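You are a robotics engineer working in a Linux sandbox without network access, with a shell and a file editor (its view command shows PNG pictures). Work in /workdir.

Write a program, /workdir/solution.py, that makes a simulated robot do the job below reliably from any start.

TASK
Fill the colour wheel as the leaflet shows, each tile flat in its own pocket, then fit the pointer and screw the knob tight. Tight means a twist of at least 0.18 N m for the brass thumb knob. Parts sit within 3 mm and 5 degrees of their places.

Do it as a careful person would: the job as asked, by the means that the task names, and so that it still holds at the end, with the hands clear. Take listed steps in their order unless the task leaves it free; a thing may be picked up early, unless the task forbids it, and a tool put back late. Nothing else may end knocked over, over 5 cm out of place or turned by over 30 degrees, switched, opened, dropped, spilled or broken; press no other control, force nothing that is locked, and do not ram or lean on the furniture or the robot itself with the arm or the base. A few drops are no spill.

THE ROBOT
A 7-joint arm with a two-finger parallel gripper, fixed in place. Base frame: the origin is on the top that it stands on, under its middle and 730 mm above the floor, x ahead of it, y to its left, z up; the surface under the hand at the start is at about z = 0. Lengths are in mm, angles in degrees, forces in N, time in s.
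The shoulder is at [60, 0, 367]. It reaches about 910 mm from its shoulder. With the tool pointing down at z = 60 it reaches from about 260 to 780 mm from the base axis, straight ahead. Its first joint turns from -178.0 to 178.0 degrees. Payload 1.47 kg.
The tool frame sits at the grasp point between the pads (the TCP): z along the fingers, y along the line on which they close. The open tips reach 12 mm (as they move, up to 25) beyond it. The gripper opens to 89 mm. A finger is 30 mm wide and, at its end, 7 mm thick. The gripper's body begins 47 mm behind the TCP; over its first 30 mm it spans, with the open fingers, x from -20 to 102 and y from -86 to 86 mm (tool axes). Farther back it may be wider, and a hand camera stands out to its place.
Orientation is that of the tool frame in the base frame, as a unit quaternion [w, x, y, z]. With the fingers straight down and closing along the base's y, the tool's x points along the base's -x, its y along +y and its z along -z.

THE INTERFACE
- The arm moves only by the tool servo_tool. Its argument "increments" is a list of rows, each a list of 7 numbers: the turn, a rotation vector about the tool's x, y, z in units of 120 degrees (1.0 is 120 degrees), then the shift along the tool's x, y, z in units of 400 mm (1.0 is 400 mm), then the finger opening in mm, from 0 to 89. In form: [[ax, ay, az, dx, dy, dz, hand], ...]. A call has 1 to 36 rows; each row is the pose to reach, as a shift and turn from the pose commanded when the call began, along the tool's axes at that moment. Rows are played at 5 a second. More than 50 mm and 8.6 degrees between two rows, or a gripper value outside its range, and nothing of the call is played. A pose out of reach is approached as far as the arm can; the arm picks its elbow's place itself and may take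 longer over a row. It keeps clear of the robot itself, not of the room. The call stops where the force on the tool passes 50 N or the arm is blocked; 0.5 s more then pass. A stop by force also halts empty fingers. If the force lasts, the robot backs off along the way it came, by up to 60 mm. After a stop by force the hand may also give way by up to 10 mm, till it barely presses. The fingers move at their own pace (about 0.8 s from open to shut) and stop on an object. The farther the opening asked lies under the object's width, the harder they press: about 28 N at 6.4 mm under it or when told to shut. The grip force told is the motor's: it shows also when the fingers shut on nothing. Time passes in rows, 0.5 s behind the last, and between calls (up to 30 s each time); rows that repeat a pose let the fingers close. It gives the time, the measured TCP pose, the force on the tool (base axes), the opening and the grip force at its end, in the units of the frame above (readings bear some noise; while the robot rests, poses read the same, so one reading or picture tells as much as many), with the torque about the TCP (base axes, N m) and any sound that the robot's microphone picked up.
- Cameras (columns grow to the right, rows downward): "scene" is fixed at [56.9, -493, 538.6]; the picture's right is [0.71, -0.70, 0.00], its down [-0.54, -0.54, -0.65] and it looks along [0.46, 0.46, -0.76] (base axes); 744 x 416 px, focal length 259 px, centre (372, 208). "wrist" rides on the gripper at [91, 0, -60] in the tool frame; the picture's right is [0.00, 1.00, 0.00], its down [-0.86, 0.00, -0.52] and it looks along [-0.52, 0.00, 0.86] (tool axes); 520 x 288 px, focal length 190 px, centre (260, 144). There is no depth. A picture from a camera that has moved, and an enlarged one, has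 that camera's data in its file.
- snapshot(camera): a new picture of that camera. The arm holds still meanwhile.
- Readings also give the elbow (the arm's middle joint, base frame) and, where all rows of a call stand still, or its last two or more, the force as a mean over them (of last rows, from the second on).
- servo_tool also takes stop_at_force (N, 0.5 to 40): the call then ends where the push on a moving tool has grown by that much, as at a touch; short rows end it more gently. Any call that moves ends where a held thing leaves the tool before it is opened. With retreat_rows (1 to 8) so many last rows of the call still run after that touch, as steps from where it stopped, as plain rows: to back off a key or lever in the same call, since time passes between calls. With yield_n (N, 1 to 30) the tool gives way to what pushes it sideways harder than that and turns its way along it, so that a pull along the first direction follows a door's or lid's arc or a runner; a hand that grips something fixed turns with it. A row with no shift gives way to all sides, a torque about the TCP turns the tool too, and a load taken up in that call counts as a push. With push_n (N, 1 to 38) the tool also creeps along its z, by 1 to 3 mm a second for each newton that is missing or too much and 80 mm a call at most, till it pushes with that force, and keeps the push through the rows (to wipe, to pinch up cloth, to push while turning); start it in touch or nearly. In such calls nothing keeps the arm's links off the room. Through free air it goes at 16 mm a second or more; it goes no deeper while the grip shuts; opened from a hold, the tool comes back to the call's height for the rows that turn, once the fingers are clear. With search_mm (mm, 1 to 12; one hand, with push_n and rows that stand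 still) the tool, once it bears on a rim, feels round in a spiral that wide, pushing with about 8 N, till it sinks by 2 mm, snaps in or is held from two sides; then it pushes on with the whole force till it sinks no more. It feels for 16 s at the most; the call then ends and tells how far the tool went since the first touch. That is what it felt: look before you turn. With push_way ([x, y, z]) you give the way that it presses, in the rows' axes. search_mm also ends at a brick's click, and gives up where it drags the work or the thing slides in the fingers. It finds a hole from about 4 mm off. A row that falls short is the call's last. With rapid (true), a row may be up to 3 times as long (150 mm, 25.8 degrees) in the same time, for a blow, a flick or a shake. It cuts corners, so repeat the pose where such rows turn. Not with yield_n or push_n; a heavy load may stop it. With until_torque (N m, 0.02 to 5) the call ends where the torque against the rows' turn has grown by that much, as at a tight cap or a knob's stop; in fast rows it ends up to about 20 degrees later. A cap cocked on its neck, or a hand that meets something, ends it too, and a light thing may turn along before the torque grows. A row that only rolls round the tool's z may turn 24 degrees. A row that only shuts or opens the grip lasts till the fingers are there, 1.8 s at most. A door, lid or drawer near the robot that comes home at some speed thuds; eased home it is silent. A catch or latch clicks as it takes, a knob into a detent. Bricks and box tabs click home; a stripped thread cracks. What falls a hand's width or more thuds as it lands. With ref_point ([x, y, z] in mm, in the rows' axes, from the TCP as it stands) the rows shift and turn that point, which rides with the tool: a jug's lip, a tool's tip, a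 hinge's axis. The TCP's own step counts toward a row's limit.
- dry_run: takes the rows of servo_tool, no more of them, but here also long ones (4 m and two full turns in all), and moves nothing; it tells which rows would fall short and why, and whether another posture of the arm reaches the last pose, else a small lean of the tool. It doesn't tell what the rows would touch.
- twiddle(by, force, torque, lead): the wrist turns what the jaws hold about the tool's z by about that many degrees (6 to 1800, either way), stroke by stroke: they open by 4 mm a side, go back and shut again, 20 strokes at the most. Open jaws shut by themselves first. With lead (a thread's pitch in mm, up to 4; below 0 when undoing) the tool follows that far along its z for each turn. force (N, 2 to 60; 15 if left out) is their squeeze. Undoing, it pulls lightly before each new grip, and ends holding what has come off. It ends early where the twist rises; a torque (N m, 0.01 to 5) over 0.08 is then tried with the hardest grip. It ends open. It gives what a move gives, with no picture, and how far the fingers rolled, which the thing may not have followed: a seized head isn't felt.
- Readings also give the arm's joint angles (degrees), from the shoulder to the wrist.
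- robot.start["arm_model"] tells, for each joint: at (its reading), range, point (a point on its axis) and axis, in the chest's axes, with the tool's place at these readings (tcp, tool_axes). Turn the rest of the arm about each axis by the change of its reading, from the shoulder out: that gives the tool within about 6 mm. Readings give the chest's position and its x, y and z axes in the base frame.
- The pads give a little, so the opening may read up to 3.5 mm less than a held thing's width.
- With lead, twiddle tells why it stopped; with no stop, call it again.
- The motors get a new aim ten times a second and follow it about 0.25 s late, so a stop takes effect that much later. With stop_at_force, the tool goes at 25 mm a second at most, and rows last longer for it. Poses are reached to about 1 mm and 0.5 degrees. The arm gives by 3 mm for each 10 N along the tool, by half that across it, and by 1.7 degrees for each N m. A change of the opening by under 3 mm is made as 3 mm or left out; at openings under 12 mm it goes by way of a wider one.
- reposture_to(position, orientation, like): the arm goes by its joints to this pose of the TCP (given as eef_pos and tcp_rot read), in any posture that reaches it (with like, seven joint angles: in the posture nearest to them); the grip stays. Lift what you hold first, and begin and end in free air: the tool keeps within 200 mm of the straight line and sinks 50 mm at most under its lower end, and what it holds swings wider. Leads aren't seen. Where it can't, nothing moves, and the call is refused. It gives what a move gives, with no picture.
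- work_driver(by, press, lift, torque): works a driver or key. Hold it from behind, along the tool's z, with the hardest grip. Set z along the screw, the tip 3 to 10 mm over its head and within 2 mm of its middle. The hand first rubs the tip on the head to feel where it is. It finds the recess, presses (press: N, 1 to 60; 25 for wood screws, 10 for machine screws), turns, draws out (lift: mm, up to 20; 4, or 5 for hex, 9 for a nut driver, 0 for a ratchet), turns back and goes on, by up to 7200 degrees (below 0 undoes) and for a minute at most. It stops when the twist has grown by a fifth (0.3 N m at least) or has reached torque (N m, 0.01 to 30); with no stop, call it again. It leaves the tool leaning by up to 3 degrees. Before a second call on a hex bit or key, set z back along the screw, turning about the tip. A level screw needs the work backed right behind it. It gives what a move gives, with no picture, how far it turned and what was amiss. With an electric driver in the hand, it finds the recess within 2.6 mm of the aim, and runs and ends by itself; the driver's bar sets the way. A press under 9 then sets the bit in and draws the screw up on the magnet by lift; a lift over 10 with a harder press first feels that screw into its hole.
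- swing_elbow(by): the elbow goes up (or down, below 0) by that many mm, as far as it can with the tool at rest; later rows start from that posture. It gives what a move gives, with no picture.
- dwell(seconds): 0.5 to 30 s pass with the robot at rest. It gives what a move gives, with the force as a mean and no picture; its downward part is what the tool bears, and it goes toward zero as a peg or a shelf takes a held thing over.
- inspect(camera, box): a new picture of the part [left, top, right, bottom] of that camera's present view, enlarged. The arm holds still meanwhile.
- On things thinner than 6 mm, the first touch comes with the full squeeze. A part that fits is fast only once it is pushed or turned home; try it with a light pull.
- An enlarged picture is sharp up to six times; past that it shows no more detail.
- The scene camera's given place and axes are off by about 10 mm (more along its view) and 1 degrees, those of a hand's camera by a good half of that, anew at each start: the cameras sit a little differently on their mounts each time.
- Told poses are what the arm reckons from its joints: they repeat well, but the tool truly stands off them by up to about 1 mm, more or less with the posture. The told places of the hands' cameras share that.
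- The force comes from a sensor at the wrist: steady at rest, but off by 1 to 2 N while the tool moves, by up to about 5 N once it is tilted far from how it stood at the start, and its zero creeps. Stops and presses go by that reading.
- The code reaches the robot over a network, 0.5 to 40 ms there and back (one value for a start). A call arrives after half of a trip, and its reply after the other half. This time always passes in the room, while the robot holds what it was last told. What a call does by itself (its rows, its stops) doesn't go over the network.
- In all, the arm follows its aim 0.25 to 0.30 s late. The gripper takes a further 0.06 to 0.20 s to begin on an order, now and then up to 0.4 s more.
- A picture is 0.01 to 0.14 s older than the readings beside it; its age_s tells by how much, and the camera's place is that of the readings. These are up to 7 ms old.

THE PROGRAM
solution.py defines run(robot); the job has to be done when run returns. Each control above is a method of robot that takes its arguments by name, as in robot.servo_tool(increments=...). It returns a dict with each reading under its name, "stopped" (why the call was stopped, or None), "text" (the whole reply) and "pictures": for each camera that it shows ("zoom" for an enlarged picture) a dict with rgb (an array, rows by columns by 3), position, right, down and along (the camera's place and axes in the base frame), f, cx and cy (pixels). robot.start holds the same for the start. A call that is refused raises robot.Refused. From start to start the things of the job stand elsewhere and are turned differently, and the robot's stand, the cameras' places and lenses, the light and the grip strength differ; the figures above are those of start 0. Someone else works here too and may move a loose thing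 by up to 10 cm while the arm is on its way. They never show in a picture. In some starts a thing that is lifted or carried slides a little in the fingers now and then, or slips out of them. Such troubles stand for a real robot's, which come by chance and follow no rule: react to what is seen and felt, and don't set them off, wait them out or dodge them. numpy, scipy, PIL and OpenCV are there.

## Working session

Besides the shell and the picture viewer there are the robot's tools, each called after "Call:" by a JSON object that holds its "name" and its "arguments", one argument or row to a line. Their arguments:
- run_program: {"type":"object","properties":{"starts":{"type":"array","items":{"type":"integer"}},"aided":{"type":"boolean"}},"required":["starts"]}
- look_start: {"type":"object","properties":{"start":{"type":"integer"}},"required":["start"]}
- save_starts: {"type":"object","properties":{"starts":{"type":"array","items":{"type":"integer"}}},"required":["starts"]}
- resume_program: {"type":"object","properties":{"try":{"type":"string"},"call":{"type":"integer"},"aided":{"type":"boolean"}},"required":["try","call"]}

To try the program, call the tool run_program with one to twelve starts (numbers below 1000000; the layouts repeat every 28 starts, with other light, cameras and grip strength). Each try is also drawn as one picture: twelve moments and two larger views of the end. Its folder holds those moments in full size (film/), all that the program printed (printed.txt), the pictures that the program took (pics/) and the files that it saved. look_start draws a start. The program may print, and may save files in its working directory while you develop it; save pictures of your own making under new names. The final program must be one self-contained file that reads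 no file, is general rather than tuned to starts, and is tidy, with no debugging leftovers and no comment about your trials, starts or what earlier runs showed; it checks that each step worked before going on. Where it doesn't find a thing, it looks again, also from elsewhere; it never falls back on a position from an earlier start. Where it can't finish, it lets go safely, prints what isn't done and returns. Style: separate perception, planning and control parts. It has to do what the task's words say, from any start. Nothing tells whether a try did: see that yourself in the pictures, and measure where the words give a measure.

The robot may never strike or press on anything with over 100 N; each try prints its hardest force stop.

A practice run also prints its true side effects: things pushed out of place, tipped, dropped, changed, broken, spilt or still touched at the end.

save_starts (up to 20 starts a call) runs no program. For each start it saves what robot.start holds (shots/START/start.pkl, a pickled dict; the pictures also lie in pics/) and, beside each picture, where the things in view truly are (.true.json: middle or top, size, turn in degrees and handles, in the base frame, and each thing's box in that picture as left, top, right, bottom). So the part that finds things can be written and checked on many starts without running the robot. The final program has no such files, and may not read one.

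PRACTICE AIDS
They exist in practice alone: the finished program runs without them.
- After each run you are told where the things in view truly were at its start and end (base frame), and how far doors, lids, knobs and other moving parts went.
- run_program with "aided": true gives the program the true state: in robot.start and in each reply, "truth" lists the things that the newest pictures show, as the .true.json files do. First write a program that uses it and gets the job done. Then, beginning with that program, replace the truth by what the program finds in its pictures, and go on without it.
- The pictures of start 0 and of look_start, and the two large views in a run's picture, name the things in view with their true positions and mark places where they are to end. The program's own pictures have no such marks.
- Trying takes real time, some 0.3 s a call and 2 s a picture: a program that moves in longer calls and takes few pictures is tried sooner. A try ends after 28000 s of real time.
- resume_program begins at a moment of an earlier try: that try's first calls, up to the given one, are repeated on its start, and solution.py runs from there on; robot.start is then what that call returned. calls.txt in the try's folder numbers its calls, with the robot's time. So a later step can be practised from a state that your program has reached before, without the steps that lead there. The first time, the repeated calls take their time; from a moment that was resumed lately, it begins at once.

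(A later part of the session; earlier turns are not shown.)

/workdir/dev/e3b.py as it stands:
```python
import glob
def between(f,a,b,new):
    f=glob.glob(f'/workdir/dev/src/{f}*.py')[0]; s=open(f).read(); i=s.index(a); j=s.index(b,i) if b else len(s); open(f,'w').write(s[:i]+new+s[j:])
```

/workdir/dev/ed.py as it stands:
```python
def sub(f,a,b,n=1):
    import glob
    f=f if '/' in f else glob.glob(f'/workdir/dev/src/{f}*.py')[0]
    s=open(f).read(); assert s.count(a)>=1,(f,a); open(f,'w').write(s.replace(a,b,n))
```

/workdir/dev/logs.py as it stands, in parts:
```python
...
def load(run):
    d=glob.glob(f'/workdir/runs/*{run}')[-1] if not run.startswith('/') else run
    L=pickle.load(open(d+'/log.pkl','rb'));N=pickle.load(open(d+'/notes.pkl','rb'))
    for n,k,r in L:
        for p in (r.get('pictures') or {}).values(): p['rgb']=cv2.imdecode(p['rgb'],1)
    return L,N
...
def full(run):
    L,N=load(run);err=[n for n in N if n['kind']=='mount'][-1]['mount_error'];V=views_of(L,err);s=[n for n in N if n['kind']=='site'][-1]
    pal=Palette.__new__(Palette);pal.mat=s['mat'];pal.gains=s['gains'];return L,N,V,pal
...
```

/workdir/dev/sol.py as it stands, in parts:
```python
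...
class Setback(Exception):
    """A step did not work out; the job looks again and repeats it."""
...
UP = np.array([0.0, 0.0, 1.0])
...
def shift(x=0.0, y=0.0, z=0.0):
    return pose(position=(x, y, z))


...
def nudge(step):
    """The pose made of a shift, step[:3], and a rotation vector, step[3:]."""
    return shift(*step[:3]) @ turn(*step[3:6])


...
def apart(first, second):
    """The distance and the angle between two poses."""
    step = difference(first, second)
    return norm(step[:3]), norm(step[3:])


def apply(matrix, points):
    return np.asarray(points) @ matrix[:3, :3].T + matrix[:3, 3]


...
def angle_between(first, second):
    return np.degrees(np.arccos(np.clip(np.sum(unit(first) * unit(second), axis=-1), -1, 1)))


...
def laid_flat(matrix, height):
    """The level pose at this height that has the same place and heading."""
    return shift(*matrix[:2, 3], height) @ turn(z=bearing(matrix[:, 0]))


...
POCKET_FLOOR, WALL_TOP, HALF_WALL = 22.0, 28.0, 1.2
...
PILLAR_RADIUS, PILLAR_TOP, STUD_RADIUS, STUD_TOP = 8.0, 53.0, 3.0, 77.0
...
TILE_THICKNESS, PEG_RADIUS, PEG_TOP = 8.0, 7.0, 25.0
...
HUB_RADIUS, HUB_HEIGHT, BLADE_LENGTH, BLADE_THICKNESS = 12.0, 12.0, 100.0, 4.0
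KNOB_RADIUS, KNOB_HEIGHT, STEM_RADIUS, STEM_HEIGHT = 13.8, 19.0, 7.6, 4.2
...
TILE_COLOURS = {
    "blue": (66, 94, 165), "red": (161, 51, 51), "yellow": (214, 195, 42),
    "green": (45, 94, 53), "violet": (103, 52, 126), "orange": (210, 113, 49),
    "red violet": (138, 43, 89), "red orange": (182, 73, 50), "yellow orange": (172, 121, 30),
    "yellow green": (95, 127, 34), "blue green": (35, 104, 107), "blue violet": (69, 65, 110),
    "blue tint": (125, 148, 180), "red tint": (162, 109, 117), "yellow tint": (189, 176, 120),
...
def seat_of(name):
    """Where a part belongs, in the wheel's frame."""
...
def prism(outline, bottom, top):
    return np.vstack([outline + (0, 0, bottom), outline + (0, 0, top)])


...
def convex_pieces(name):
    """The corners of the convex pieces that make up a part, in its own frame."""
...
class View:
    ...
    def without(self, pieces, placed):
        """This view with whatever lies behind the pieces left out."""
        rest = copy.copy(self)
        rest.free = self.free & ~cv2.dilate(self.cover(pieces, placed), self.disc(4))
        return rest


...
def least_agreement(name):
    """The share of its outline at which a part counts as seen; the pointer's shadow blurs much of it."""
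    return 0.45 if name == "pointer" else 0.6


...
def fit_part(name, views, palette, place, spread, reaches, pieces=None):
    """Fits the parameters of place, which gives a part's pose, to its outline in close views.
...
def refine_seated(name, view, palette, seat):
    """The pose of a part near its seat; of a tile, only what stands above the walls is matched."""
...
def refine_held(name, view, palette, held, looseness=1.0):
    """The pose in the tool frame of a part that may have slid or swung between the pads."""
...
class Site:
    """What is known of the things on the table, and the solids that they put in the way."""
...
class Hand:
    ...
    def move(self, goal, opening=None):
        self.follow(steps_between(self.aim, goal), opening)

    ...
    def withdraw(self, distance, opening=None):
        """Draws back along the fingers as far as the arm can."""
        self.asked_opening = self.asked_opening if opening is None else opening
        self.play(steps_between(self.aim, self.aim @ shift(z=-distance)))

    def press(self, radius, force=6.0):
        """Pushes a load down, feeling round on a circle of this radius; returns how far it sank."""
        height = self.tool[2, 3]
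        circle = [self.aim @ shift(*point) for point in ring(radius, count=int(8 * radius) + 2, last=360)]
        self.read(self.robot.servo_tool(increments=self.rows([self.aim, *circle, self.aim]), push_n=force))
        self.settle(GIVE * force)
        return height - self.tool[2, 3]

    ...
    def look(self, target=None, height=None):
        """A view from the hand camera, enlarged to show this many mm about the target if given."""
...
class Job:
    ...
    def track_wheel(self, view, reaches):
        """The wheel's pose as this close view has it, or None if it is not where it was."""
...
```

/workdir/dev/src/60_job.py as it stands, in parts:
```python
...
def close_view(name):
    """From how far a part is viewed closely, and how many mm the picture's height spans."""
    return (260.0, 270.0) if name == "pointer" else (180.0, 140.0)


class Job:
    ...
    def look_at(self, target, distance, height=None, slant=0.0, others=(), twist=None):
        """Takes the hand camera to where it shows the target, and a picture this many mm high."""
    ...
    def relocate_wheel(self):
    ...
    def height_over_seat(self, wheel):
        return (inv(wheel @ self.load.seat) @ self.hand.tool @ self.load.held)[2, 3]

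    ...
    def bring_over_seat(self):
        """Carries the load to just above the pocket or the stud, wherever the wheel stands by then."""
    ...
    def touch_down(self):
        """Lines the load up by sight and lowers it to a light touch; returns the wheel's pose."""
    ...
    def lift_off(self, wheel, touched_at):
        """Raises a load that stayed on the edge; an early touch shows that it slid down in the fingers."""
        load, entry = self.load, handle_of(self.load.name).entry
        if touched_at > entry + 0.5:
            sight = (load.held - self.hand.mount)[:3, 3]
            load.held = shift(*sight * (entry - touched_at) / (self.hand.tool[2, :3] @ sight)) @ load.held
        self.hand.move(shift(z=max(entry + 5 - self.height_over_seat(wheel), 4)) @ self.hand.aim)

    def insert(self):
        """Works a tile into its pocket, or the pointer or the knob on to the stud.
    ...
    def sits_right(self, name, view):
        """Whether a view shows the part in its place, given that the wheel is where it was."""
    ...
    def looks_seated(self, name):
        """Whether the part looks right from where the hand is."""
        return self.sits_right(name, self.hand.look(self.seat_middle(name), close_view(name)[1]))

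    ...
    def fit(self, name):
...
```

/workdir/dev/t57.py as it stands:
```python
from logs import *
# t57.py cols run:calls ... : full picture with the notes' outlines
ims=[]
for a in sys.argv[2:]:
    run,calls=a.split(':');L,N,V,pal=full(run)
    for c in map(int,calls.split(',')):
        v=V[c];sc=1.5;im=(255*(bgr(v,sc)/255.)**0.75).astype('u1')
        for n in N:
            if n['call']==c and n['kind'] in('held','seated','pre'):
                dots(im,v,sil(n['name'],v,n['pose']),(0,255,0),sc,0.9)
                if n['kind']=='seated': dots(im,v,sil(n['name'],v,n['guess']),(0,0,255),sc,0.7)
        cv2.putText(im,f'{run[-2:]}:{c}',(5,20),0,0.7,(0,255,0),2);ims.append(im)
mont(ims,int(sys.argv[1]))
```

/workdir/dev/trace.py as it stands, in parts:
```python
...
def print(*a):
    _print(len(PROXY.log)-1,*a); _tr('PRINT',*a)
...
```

View /workdir/dev/a.png

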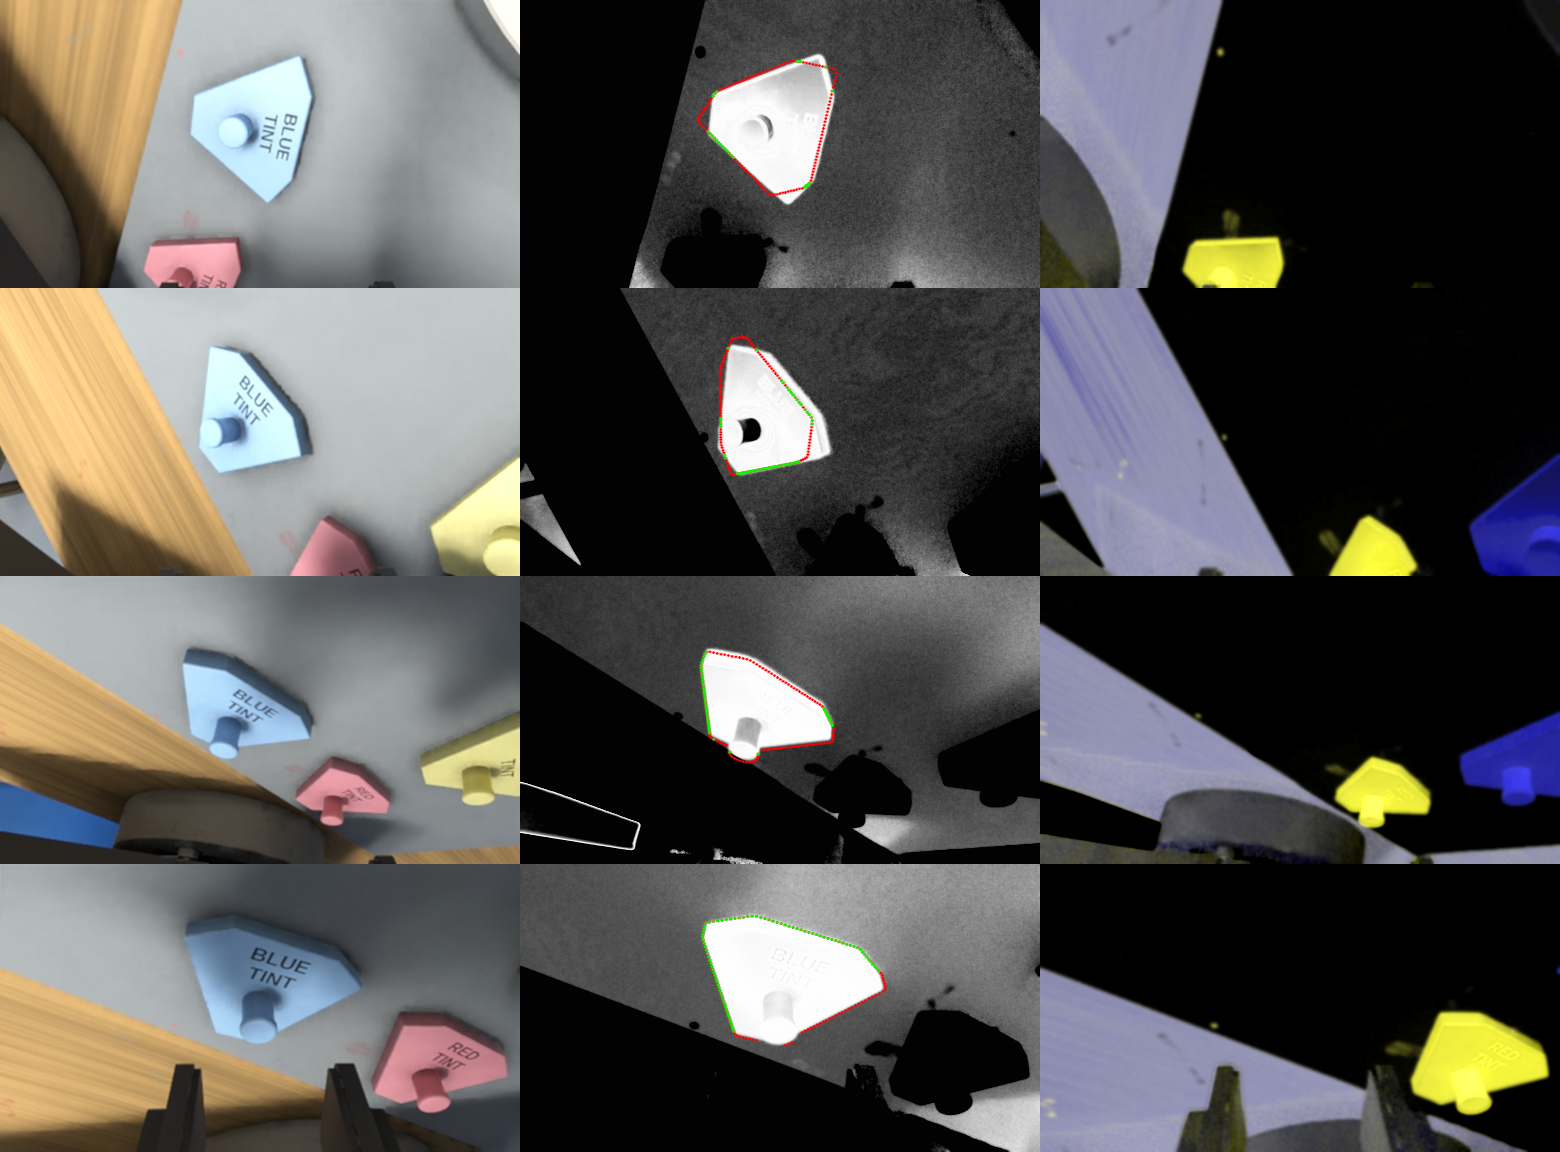

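```bash
cd /workdir/dev; grep -A40 "twiddle True" ../runs/030_start73/trace.txt | grep -v wheel | tail -26 | cut -c1-110; python t57.py 2 030_start73:588 030_start75:620 030_start77:683 030_start73:467 030_start78:524 030_start73:602; grep -B14 -A3 "pointer does not" ../runs/030_start7[38]/trace.txt | cut -c22-140
```

```text
554 t1052  twiddle True [363.5 -83.3 107.5] 0.32 the twist at the wrist rose to the torque asked for ['fingers
556 t1065  twiddle True [363.4 -82.8 107.7] 0.51 the twist at the wrist rose to the torque asked for ['fingers
558 t1077  twiddle True [363.7 -82.7 107.9] 0.57 the twist at the wrist rose to the torque asked for ['fingers
562 t1081  let go
565 t1083  seated blue [-0.01 -0.11 -0.16 -0.21  0.22  0.1 ] 0.99
566 t1083  seated red [-0.02  0.2   0.16 -0.44  1.34 -0.4 ] 1.00
567 t1083  seated yellow [-0.2   0.34 -0.17  0.28  0.17  0.16] 0.99
568 t1083  seated green [ 0.24 -0.31  0.3   0.38 -0.   -0.39] 1.00
569 t1083  seated violet [-0.18 -0.14  0.25  0.59  1.25  0.36] 1.00
570 t1083  seated orange [ 0.2   0.33 -0.26  0.16  0.46 -0.03] 0.99
571 t1083  seated red violet [-0.31 -0.19  0.42  0.26  1.38  0.04] 1.00
572 t1083  seated red orange [-0.02  0.1   0.04 -0.43  1.22 -0.42] 1.00
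573 t1083  seated yellow orange [-0.08 -0.05 -0.31  0.08  0.78 -0.06] 0.99
574 t1083  seated yellow green [-0.01 -0.21  0.03 -0.52 -0.19  0.37] 1.00
575 t1083  seated blue green [-0.28 -0.4  -0.02  0.29  0.15 -0.01] 0.99
576 t1083  seated blue violet [ 0.09 -0.14 -0.17  0.08  0.57  0.02] 0.98
577 t1083  seated blue tint [-0.01 -0.27  0.41  0.65  0.4  -0.12] 0.97
578 t1083  seated red tint [ 3.49 -2.13  0.26  1.28 -0.84 -0.53] 0.82
579 t1083  seated yellow tint [-0.15  0.17  0.2  -0.63 -0.18 -0.08] 1.00
580 t1083  seated green tint [ 0.24 -0.26  0.94  0.9   0.09 -0.1 ] 0.99
581 t1083  seated violet tint [-0.25 -0.2   0.64  0.75 -1.36  0.58] 1.00
582 t1083  seated orange tint [-0.26  0.06  0.03 -0.38 -0.34 -0.22] 0.91
583 t1083  seated pointer [ 2.16 -0.38  0.14 -0.38  0.19 -0.07] 0.65
race.txt-446 t741  held 1 [ 0.99 -0.15  0.03  0.   -0.18 -0.17] 0.92
race.txt-446 t741  wheel [-0.22 -0.45  0.19  0.12 -0.07  0.09] 0.85
race.txt-449 t744  held 1 [ 0.38  0.01  0.04 -0.    0.12 -0.03] 0.89
race.txt-449 t744  wheel [-0.04 -0.21  0.2   0.12  0.01  0.  ] 0.86
race.txt-451 t746  touch pointer [ 0.66 -0.07 24.15  0.01 -0.2  -0.05] 24.00
race.txt-453 t749  press 0.00 4.50
race.txt-455 t753  press 0.80 14.60
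race.txt-457 t758  press 1.60 4.20
race.txt-461 t762  let go
race.txt-462 t762  wheel [-0.17  0.04 -0.02  0.13 -0.07  0.05] 0.89
race.txt-462 t762  seated pointer [-0.42  0.2   0.08  0.31  0.34 -3.47] 0.72
race.txt-465 t766  wheel [ 0.09  0.06  0.    0.   -0.    0.18] 0.89
race.txt-467 t769  wheel [-0.21  0.44  0.1   0.21  0.07  0.05] 0.94
race.txt-467 t769  seated pointer [ 0.03  0.45  0.    0.14  0.48 -3.57] 0.65
race.txt:467 t769 PRINT setback: the pointer does not sit right
race.txt-469 t771  wheel [ 0.16  0.06  0.   -0.   -0.    0.22] 0.87
race.txt-471 t774  seated pointer [ 0.61 -0.4   0.08 -0.22 -0.28  2.34] 0.59
race.txt-471 t774  grip pointer w 24.00 swing 0 pitch 0.00 [-15. 315.  91.  57.  -0.  -0.] [-15. 315.  91.  61.  -0.  -

race.txt-503 t862  press 1.60 14.00
race.txt-505 t868  press 2.40 9.90
race.txt-507 t869  held 1 [-0.    0.    0.07  0.    0.33  0.02] 0.94
race.txt-507 t869  wheel [ 0.53 -1.98  0.2   0.15  0.01  0.05] 0.82
race.txt-509 t872  touch pointer [-0.99  0.45 24.2   0.25  0.03 -0.03] 23.90
race.txt-511 t875  press 0.00 3.50
race.txt-513 t878  press 0.80 14.00
race.txt-515 t883  press 1.60 6.70
race.txt-519 t888  let go
race.txt-520 t888  wheel [-0.11  0.27  0.25  0.09 -0.03  0.06] 0.93
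race.txt-520 t888  seated pointer [-0.08  0.27  0.34  0.43  0.38 -3.78] 0.79
race.txt-522 t890  wheel [ 0.04  0.06  0.    0.   -0.    0.06] 0.85
race.txt-524 t893  wheel [-0.18  0.05  0.23  0.3  -0.11  0.07] 0.95
race.txt-524 t893  seated pointer [ 0.63  0.18  0.08 -0.13  0.11 -3.88] 0.74
race.txt:524 t893 PRINT setback: the pointer does not sit right
race.txt-526 t895  wheel [-0.03  0.04  0.    0.    0.   -0.04] 0.89
race.txt-528 t897  seated pointer [ 1.05  0.02  0.23 -0.1   0.24  2.11] 0.70
race.txt-528 t897  grip pointer w 24.00 swing 0 pitch 0.00 [ -7. 340.  91.  48.  -0.  -0.] [ -7. 341.  91.  52.   0.  -Traceback (most recent call last):
  File "/workdir/dev/t57.py", line 7, in <module>
    v=V[c];sc=1.5;im=(255*(bgr(v,sc)/255.)**0.75).astype('u1')
      ~^^^
KeyError: 602
```

View /workdir/dev/a.png

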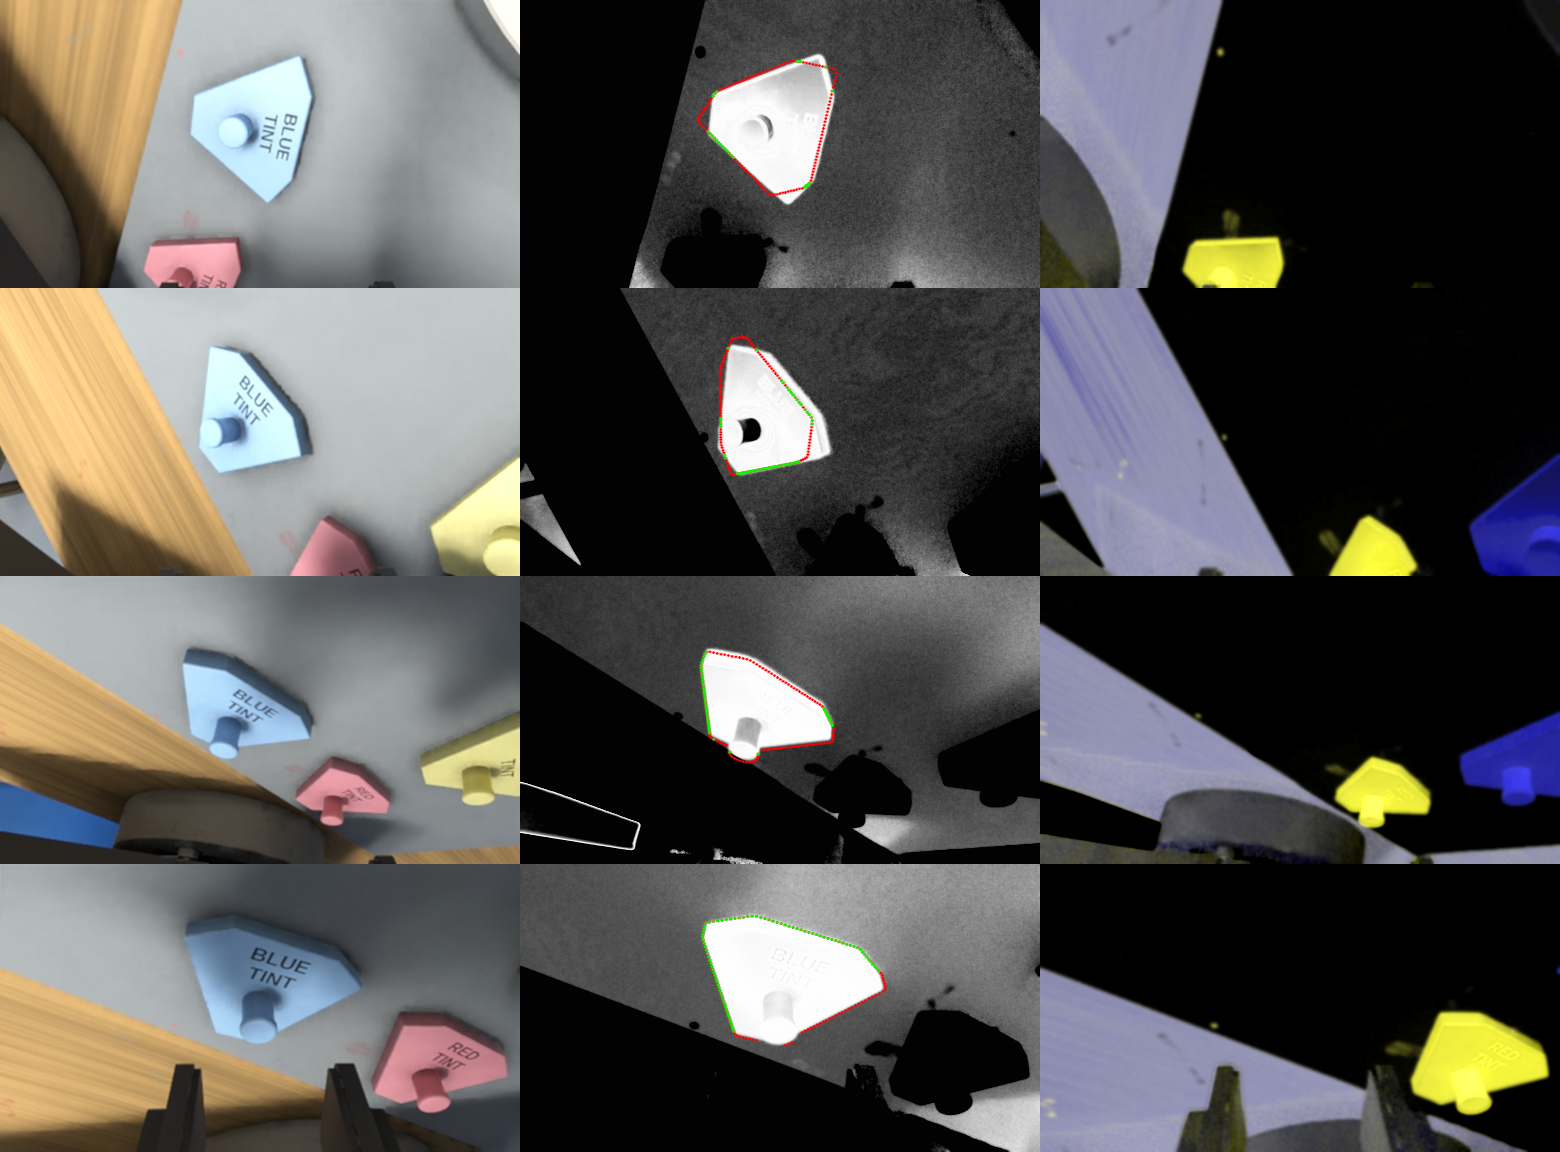

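```bash
cd /workdir/dev; grep -A60 "^583 " ../runs/030_start73/trace.txt | cut -c1-110; python t57.py 2 030_start73:578,588 030_start75:620 030_start77:683
```

```text
583 t1083  wheel [ 0.12 -0.03  0.13  0.13 -0.1   0.06] 0.97
583 t1083  seated pointer [ 2.16 -0.38  0.14 -0.38  0.19 -0.07] 0.65
584 t1083  wheel [-0.24 -0.24 -0.19  0.12 -0.08 -0.02] 0.92
584 t1083  seated knob [ 0.98  0.43 -0.23 -0.18 -0.22 -4.79] 0.80
586 t1088  wheel [-0.03 -0.05 -0.    0.   -0.    0.07] 0.93
588 t1090  wheel [-0.75 -0.12  0.14  0.17 -0.06 -0.17] 0.88
588 t1090  seated red tint [ 3.26  2.01  0.62 -1.86 -1.54 -0.22] 0.78
588 t1090 review unfitted ['red tint']
590 t1093 PRINT not done: red tint
590 t1093 PRINT calls 591 real 1236 cpu 85
```

View /workdir/dev/a.png

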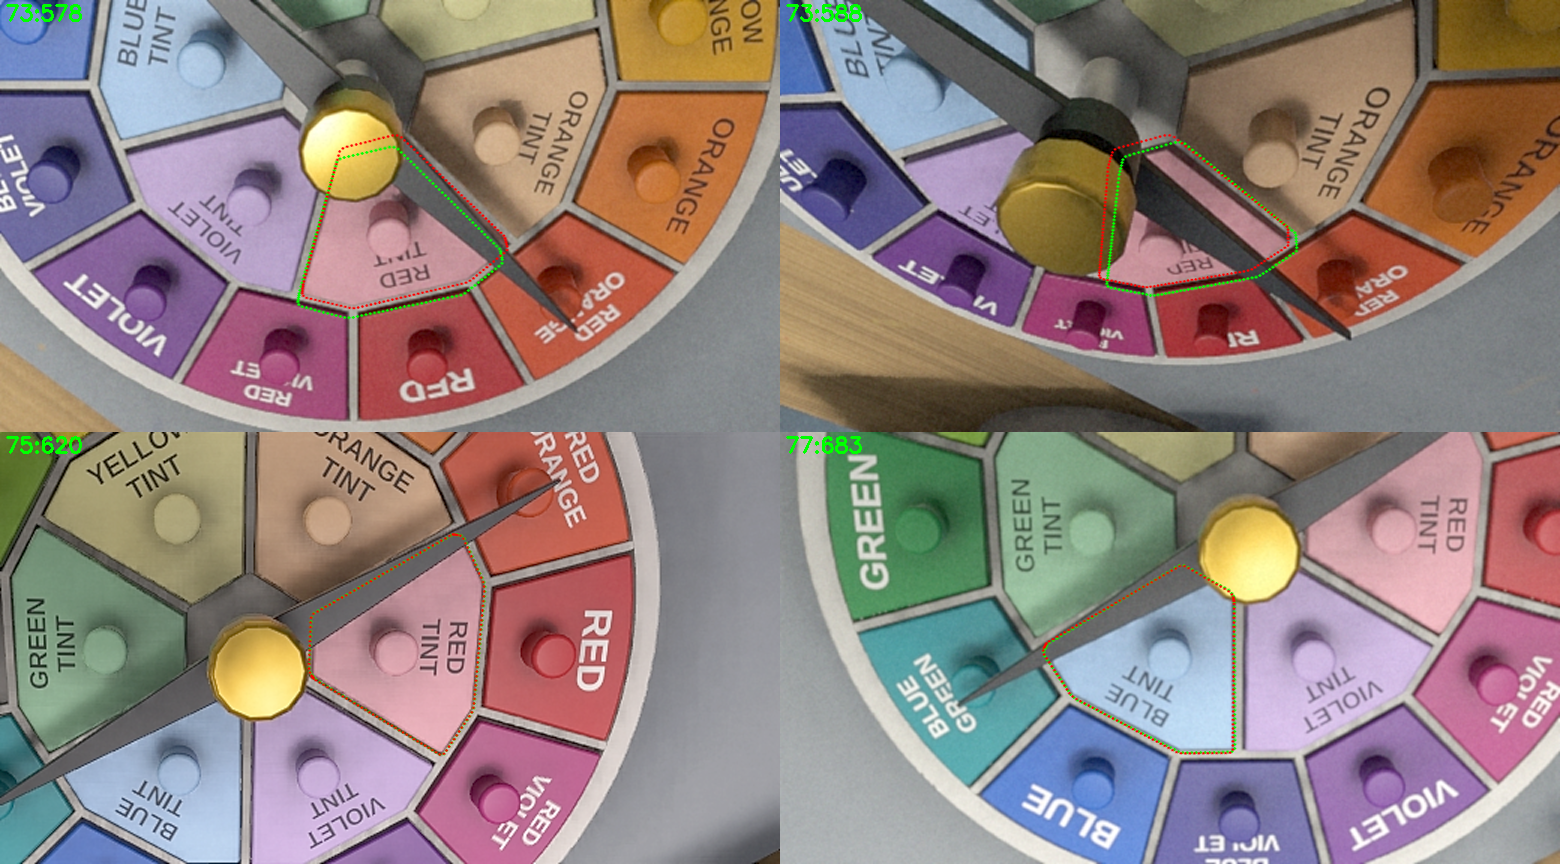

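```bash
cd /workdir/dev; cat > t76.py <<'E'
import sol
from logs import *
out=[]
for d in sorted(glob.glob('/workdir/runs/030_start*')+glob.glob('/workdir/runs/027_start*'))[int(sys.argv[1])::2]:
    run=d[-11:];L,N,V,pal=full(run)
    for n in N:
        if n['kind']!='seated' or n['name'] not in TILE_COLOURS: continue
        c=n['call'];name=n['name'];v=V[c];w=[x for x in N if x['kind']=='wheel' and x['call']==c][-1];fitted=w['fitted']
        job=Job.__new__(Job);job.load=None;job.site=Site(laid_flat(w['pose'],12),None);job.site.fitted=list(fitted)
        wheel=job.track_wheel(v,(2,1.2))
        if wheel is None: print('no wheel',run,c);continue
        for up in {'pointer','knob'}&set(fitted): v=v.without(convex_pieces(up),wheel@seat_of(up))
        seat=wheel@seat_of(name);pieces=convex_pieces(name);pieces[0][:,2]=np.maximum(pieces[0][:,2],5.5);row=[]
        for reaches in ((4,2,1.2),(2.5,2,1.2),(1.5,1.5,1.2)):
            try: P,s=fit_part(name,[v],pal,lambda st:seat@nudge(st),(2,2,.5,1,1,4),reaches,pieces)
            except Setback: P,s=seat,0
            row+=[*apart(seat,P),s]
        out.append((run,c,name,float(angle_between(v.eye-seat[:3,3],UP)),np.array(row)))
pickle.dump(out,open(f'seat{sys.argv[1]}.pkl','wb'))
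E
export OMP_NUM_THREADS=1 OPENBLAS_NUM_THREADS=1; time (python t76.py 0 & python t76.py 1; wait); cat > t77.py <<'E'
from logs import *
R=sum((pickle.load(open(f'seat{i}.pkl','rb')) for i in (0,1)),[])
for lab,f in (('top',lambda a:a<27),('oblique',lambda a:a>=27)):
    Q=[r for r in R if f(r[3])];A=np.array([r[4] for r in Q]);print(lab,len(Q));print(np.percentile(A,(1,50,95,99),axis=0))
    for r in Q:
        if r[4][::3].max()>1.4 or r[4][2::3].min()<.7 or r[4][1::3].max()>3: print('  ',r[0][-2:],r[1],r[2],round(r[3]),r[4])
E
python t77.py
```

```text
top 567
[[0.14 0.16 0.76 0.14 0.14 0.9  0.14 0.16 0.85]
 [0.5  0.96 1.   0.5  0.96 1.   0.5  0.95 1.  ]
 [1.01 1.85 1.   0.94 1.85 1.   0.93 1.83 1.  ]
 [3.73 2.42 1.   1.27 2.42 1.   1.23 2.23 1.  ]]
   61 567 red tint 12 [3.82 0.51 0.76 0.37 1.02 0.98 0.37 1.03 0.99]
   67 637 red tint 12 [4.08 1.25 0.74 0.47 0.69 0.94 0.47 0.68 0.94]
   70 587 red tint 15 [3.68 0.97 0.83 0.91 0.71 0.99 0.91 0.7  1.  ]
   77 684 red tint 13 [3.58 1.14 0.75 0.84 0.09 1.   0.84 0.09 1.  ]
   79 643 red tint 13 [3.58 0.55 0.79 0.52 0.74 1.   0.52 0.74 1.  ]
   60 646 orange tint 13 [4.14 1.85 0.74 0.4  0.6  1.   0.4  0.61 1.  ]
   66 648 red tint 11 [3.77 0.41 0.75 0.36 0.24 1.   0.36 0.25 1.  ]
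   71 465 green 14 [3.56 2.95 0.84 3.51 2.91 0.84 2.71 1.23 0.59]
   71 587 green 18 [2.86 3.5  1.   2.83 3.42 1.   2.   1.43 0.69]
   71 597 red tint 11 [3.84 0.23 0.74 0.36 0.39 0.99 0.36 0.39 0.99]
   73 578 red tint 25 [3.29 1.22 0.84 3.29 1.22 0.84 0.69 0.94 0.9 ]
   75 475 green 14 [3.52 3.02 0.98 3.53 3.04 0.97 2.89 0.87 0.69]
   75 610 green 15 [2.99 3.16 1.   2.98 3.14 1.   2.51 1.32 0.76]
   75 620 red tint 13 [3.71 0.84 0.77 0.62 0.78 1.   0.62 0.8  1.  ]
   93 574 red tint 9 [3.94 0.21 0.74 0.42 0.33 0.99 0.42 0.32 0.99]
oblique 354
[[0.16 0.13 0.7  0.16 0.13 0.72 0.16 0.13 0.71]
 [0.62 0.97 1.   0.62 0.97 1.   0.61 0.96 1.  ]
 [1.65 2.17 1.   1.47 2.13 1.   1.39 2.1  1.  ]
 [3.36 3.22 1.   3.33 2.72 1.   3.21 2.53 1.  ]]
   61 578 red tint 39 [3.31 2.36 0.72 0.7  1.53 0.92 0.71 1.53 0.91]
   72 166 violet 43 [1.5  1.33 1.   1.5  1.33 1.   1.49 1.33 1.  ]
   77 206 red violet 43 [1.46 0.97 1.   1.45 0.97 1.   1.46 0.97 1.  ]
   77 303 blue green 31 [3.55 1.2  0.91 3.55 1.2  0.91 3.54 1.29 0.93]
   77 307 blue green 38 [3.02 1.77 0.73 3.   1.72 0.75 1.2  5.4  0.67]
   77 332 blue green 33 [3.78 1.06 0.92 3.75 1.37 0.78 0.83 3.14 0.56]
   77 336 blue green 38 [3.14 1.68 0.78 1.45 4.5  0.72 0.98 2.05 0.59]
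   77 558 orange tint 35 [1.01 3.57 0.7  0.89 1.81 0.7  0.67 1.02 0.78]
   77 695 red tint 38 [1.8  4.27 0.76 0.88 1.18 0.98 0.87 1.19 0.98]
   79 654 red tint 38 [1.6  4.11 0.77 0.78 0.65 0.98 0.77 0.64 0.98]
   83 312 blue green 40 [3.26 1.55 0.98 3.26 1.55 0.98 3.28 1.55 0.97]
   83 316 blue green 38 [3.67 1.84 0.73 3.68 2.37 0.77 3.66 2.43 0.77]
   83 338 blue green 32 [3.14 2.25 0.95 3.14 2.24 0.95 3.14 2.25 0.95]
   83 342 blue green 38 [3.41 1.67 0.73 3.41 1.8  0.73 3.29 1.86 0.77]
   83 401 blue green 41 [1.55 1.15 1.   1.55 1.15 1.   1.55 1.14 1.  ]
   83 524 yellow tint 42 [0.94 2.4  0.78 0.86 3.05 0.92 0.3  0.79 0.89]
   66 321 blue green 43 [1.46 0.92 1.   1.46 0.92 1.   1.46 0.92 1.  ]
   66 659 red tint 39 [1.07 2.97 0.68 1.08 2.91 0.7  0.64 0.64 0.75]
   71 132 green 32 [2.06 1.06 0.86 2.06 1.06 0.86 2.06 1.05 0.86]
   71 352 red tint 41 [2.04 3.39 0.54 2.06 3.49 0.53 0.54 1.41 0.6 ]
   71 483 green 38 [2.23 1.39 0.8  2.22 1.37 0.8  2.22 1.37 0.8 ]
   71 607 green 38 [1.74 1.84 0.82 1.74 1.84 0.82 1.75 1.87 0.82]
   73 71 red 42 [1.48 1.09 1.   1.47 1.09 1.   1.48 1.08 1.  ]
   73 331 red tint 42 [0.9  3.06 0.79 0.45 1.97 0.88 0.37 1.91 0.9 ]
   73 588 red tint 41 [2.82 1.82 0.76 2.8  1.87 0.77 1.66 3.2  0.81]
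   75 114 green 44 [2.09 1.5  0.75 2.09 1.5  0.75 2.08 1.5  0.75]
   75 493 green 39 [2.4  1.38 0.8  2.4  1.37 0.8  2.41 1.38 0.8 ]
   75 630 green 38 [2.13 0.99 0.84 2.13 0.98 0.84 2.14 0.99 0.84]
   93 355 red tint 37 [0.87 0.86 0.69 0.94 0.92 0.99 0.95 0.9  0.99]
real	1m56.362s
user	3m18.077s
sys	0m4.262s
```

```bash
cd /workdir/dev; cat > e85.py <<'E'
from ed import sub
from e3b import between
between('20','@dataclass\nclass Handle','def prism(','''@dataclass
class Handle:
    """Where the pads pinch a part, and the heights over its seat where it meets it and where it is in."""
    height: float
    width: float
    finger_room: float
    entry: float
    inside: float


def handle_of(name):
    if name == "pointer":
        return Handle(7.5, 2 * HUB_RADIUS, 6.0, STUD_TOP - PILLAR_TOP, 2.5)
    if name == "knob":
        return Handle(12.0, 2 * KNOB_RADIUS, 8.0, STUD_TOP - PILLAR_TOP - HUB_HEIGHT, 8.5)
    return Handle(21.0, 2 * PEG_RADIUS, 10.0, WALL_TOP - POCKET_FLOOR, 1.3)


''')
between('36','def refine_seated(','def refine_held(','''def refine_seated(name, view, palette, seat):
    """The pose of a part near its seat; of a tile, only what stands above the walls is matched."""
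    pieces, reaches = convex_pieces(name), (4, 2, 1.2)
    if name in TILE_COLOURS:
        pieces[0][:, 2], reaches = np.maximum(pieces[0][:, 2], WALL_TOP - POCKET_FLOOR - 0.5), (1.5, 1.5, 1.2)
    return fit_part(name, [view], palette, lambda step: seat @ nudge(step), (2, 2, 0.5, 1, 1, 4), reaches, pieces)


def shows_seated(name, view, palette, seat):
    """Whether a view shows a part at its seat. A tile that hangs on a wall shows only from above."""
    part, share = refine_seated(name, view, palette, seat)
    distance, angle = apart(seat, part)
    if name in TILE_COLOURS:
        return share > 0.75 and distance < 1.6 and angle < 3.5
    return share > least_agreement(name) and distance < 2.4 and (name == "knob" or angle < 3.5)


''')
sub('60','''        self.hand.move(self.hand.aim @ shift(z=-30), max(self.hand.opening, 60.0))
''','''        self.hand.withdraw(30, max(self.hand.opening, 60.0))
''')
between('60','    def insert(self):','    def start_thread','''    def insert(self):
        """Works a tile into its pocket, or the pointer or the knob on to the stud.

        A part that sinks only a little under a push has slid or swung in the fingers. A tile that
        will not go in is left on the wall, where it either drops in or is taken anew.
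        """
        name, handle = self.load.name, handle_of(self.load.name)
        self.bring_over_seat()
        for tries_left in (2, 1, 0):
            wheel = self.touch_down()
            touched_at = height = self.height_over_seat(wheel)
            for radius in (0.0, 0.8, 1.6, 2.4):
                if height > handle.inside and (sank := self.hand.press(radius)) > 1.8:
                    height -= sank
            on_wall = name in TILE_COLOURS and touched_at < handle.entry + (0.5 if tries_left else 3)
            if height <= handle.inside or on_wall:
                return
            self.lift_off(wheel, touched_at)
        self.load.seat = None
        raise Setback(f"the {name} does not go in")

''')
between('60','        part, share = refine_seated(name, view, site.palette, wheel @ seat_of(name))','    def fit(self, name):','''        return shows_seated(name, view, site.palette, wheel @ seat_of(name))

    def seat_middle(self, name):
        return apply(self.site.wheel @ seat_of(name), (0, 0, 8))

    def proves_seated(self, name):
        """Whether the part looks right in one of two close views."""
        for slant in (0, 15) if name in TILE_COLOURS else (40, 30):
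            if self.sits_right(name, self.look_at(self.seat_middle(name), *close_view(name), slant)):
                return True
            self.relocate_wheel()
        return False

    def review(self):
        """Looks at all that was fitted once more, and counts what no longer sits right as not done."""
        self.relocate_wheel()
        doubtful = [name for name in tuple(self.site.fitted)
                    if not self.sits_right(name, self.hand.look(self.seat_middle(name), close_view(name)[1]))]
        for name in doubtful:
            if not self.proves_seated(name):
                self.site.fitted.remove(name)

''')
sub('60','''        if not (name == "knob" or self.looks_seated(name) or self.proves_seated(name)):''','''        if name != "knob" and not self.proves_seated(name):''')
sub('60','''        for _ in range(2):
            for name in TILE_COLOURS:''','''        for _ in range(3):
            for name in TILE_COLOURS:''')
E
PYTHONPATH=. python e85.py; cd ..; python dev/build.py; cd dev; python build.py trace.py logshim.py; sed -n '/def sits_right/,/def seat_middle/p' src/60_job.py
```

```text
2085 lines
2085 lines
    def sits_right(self, name, view):
        """Whether a view shows the part in its place, given that the wheel is where it was."""
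        site = self.site
        site.fitted.append(name)
        wheel = self.track_wheel(view, (4, 2, 1.2))
        site.fitted.pop()
        if wheel is None:
            return False
        for upper in {"pointer", "knob"} & set(site.fitted):
            if PARTS.index(upper) > PARTS.index(name):
                view = view.without(convex_pieces(upper), wheel @ seat_of(upper))
        return shows_seated(name, view, site.palette, wheel @ seat_of(name))

    def seat_middle(self, name):
```

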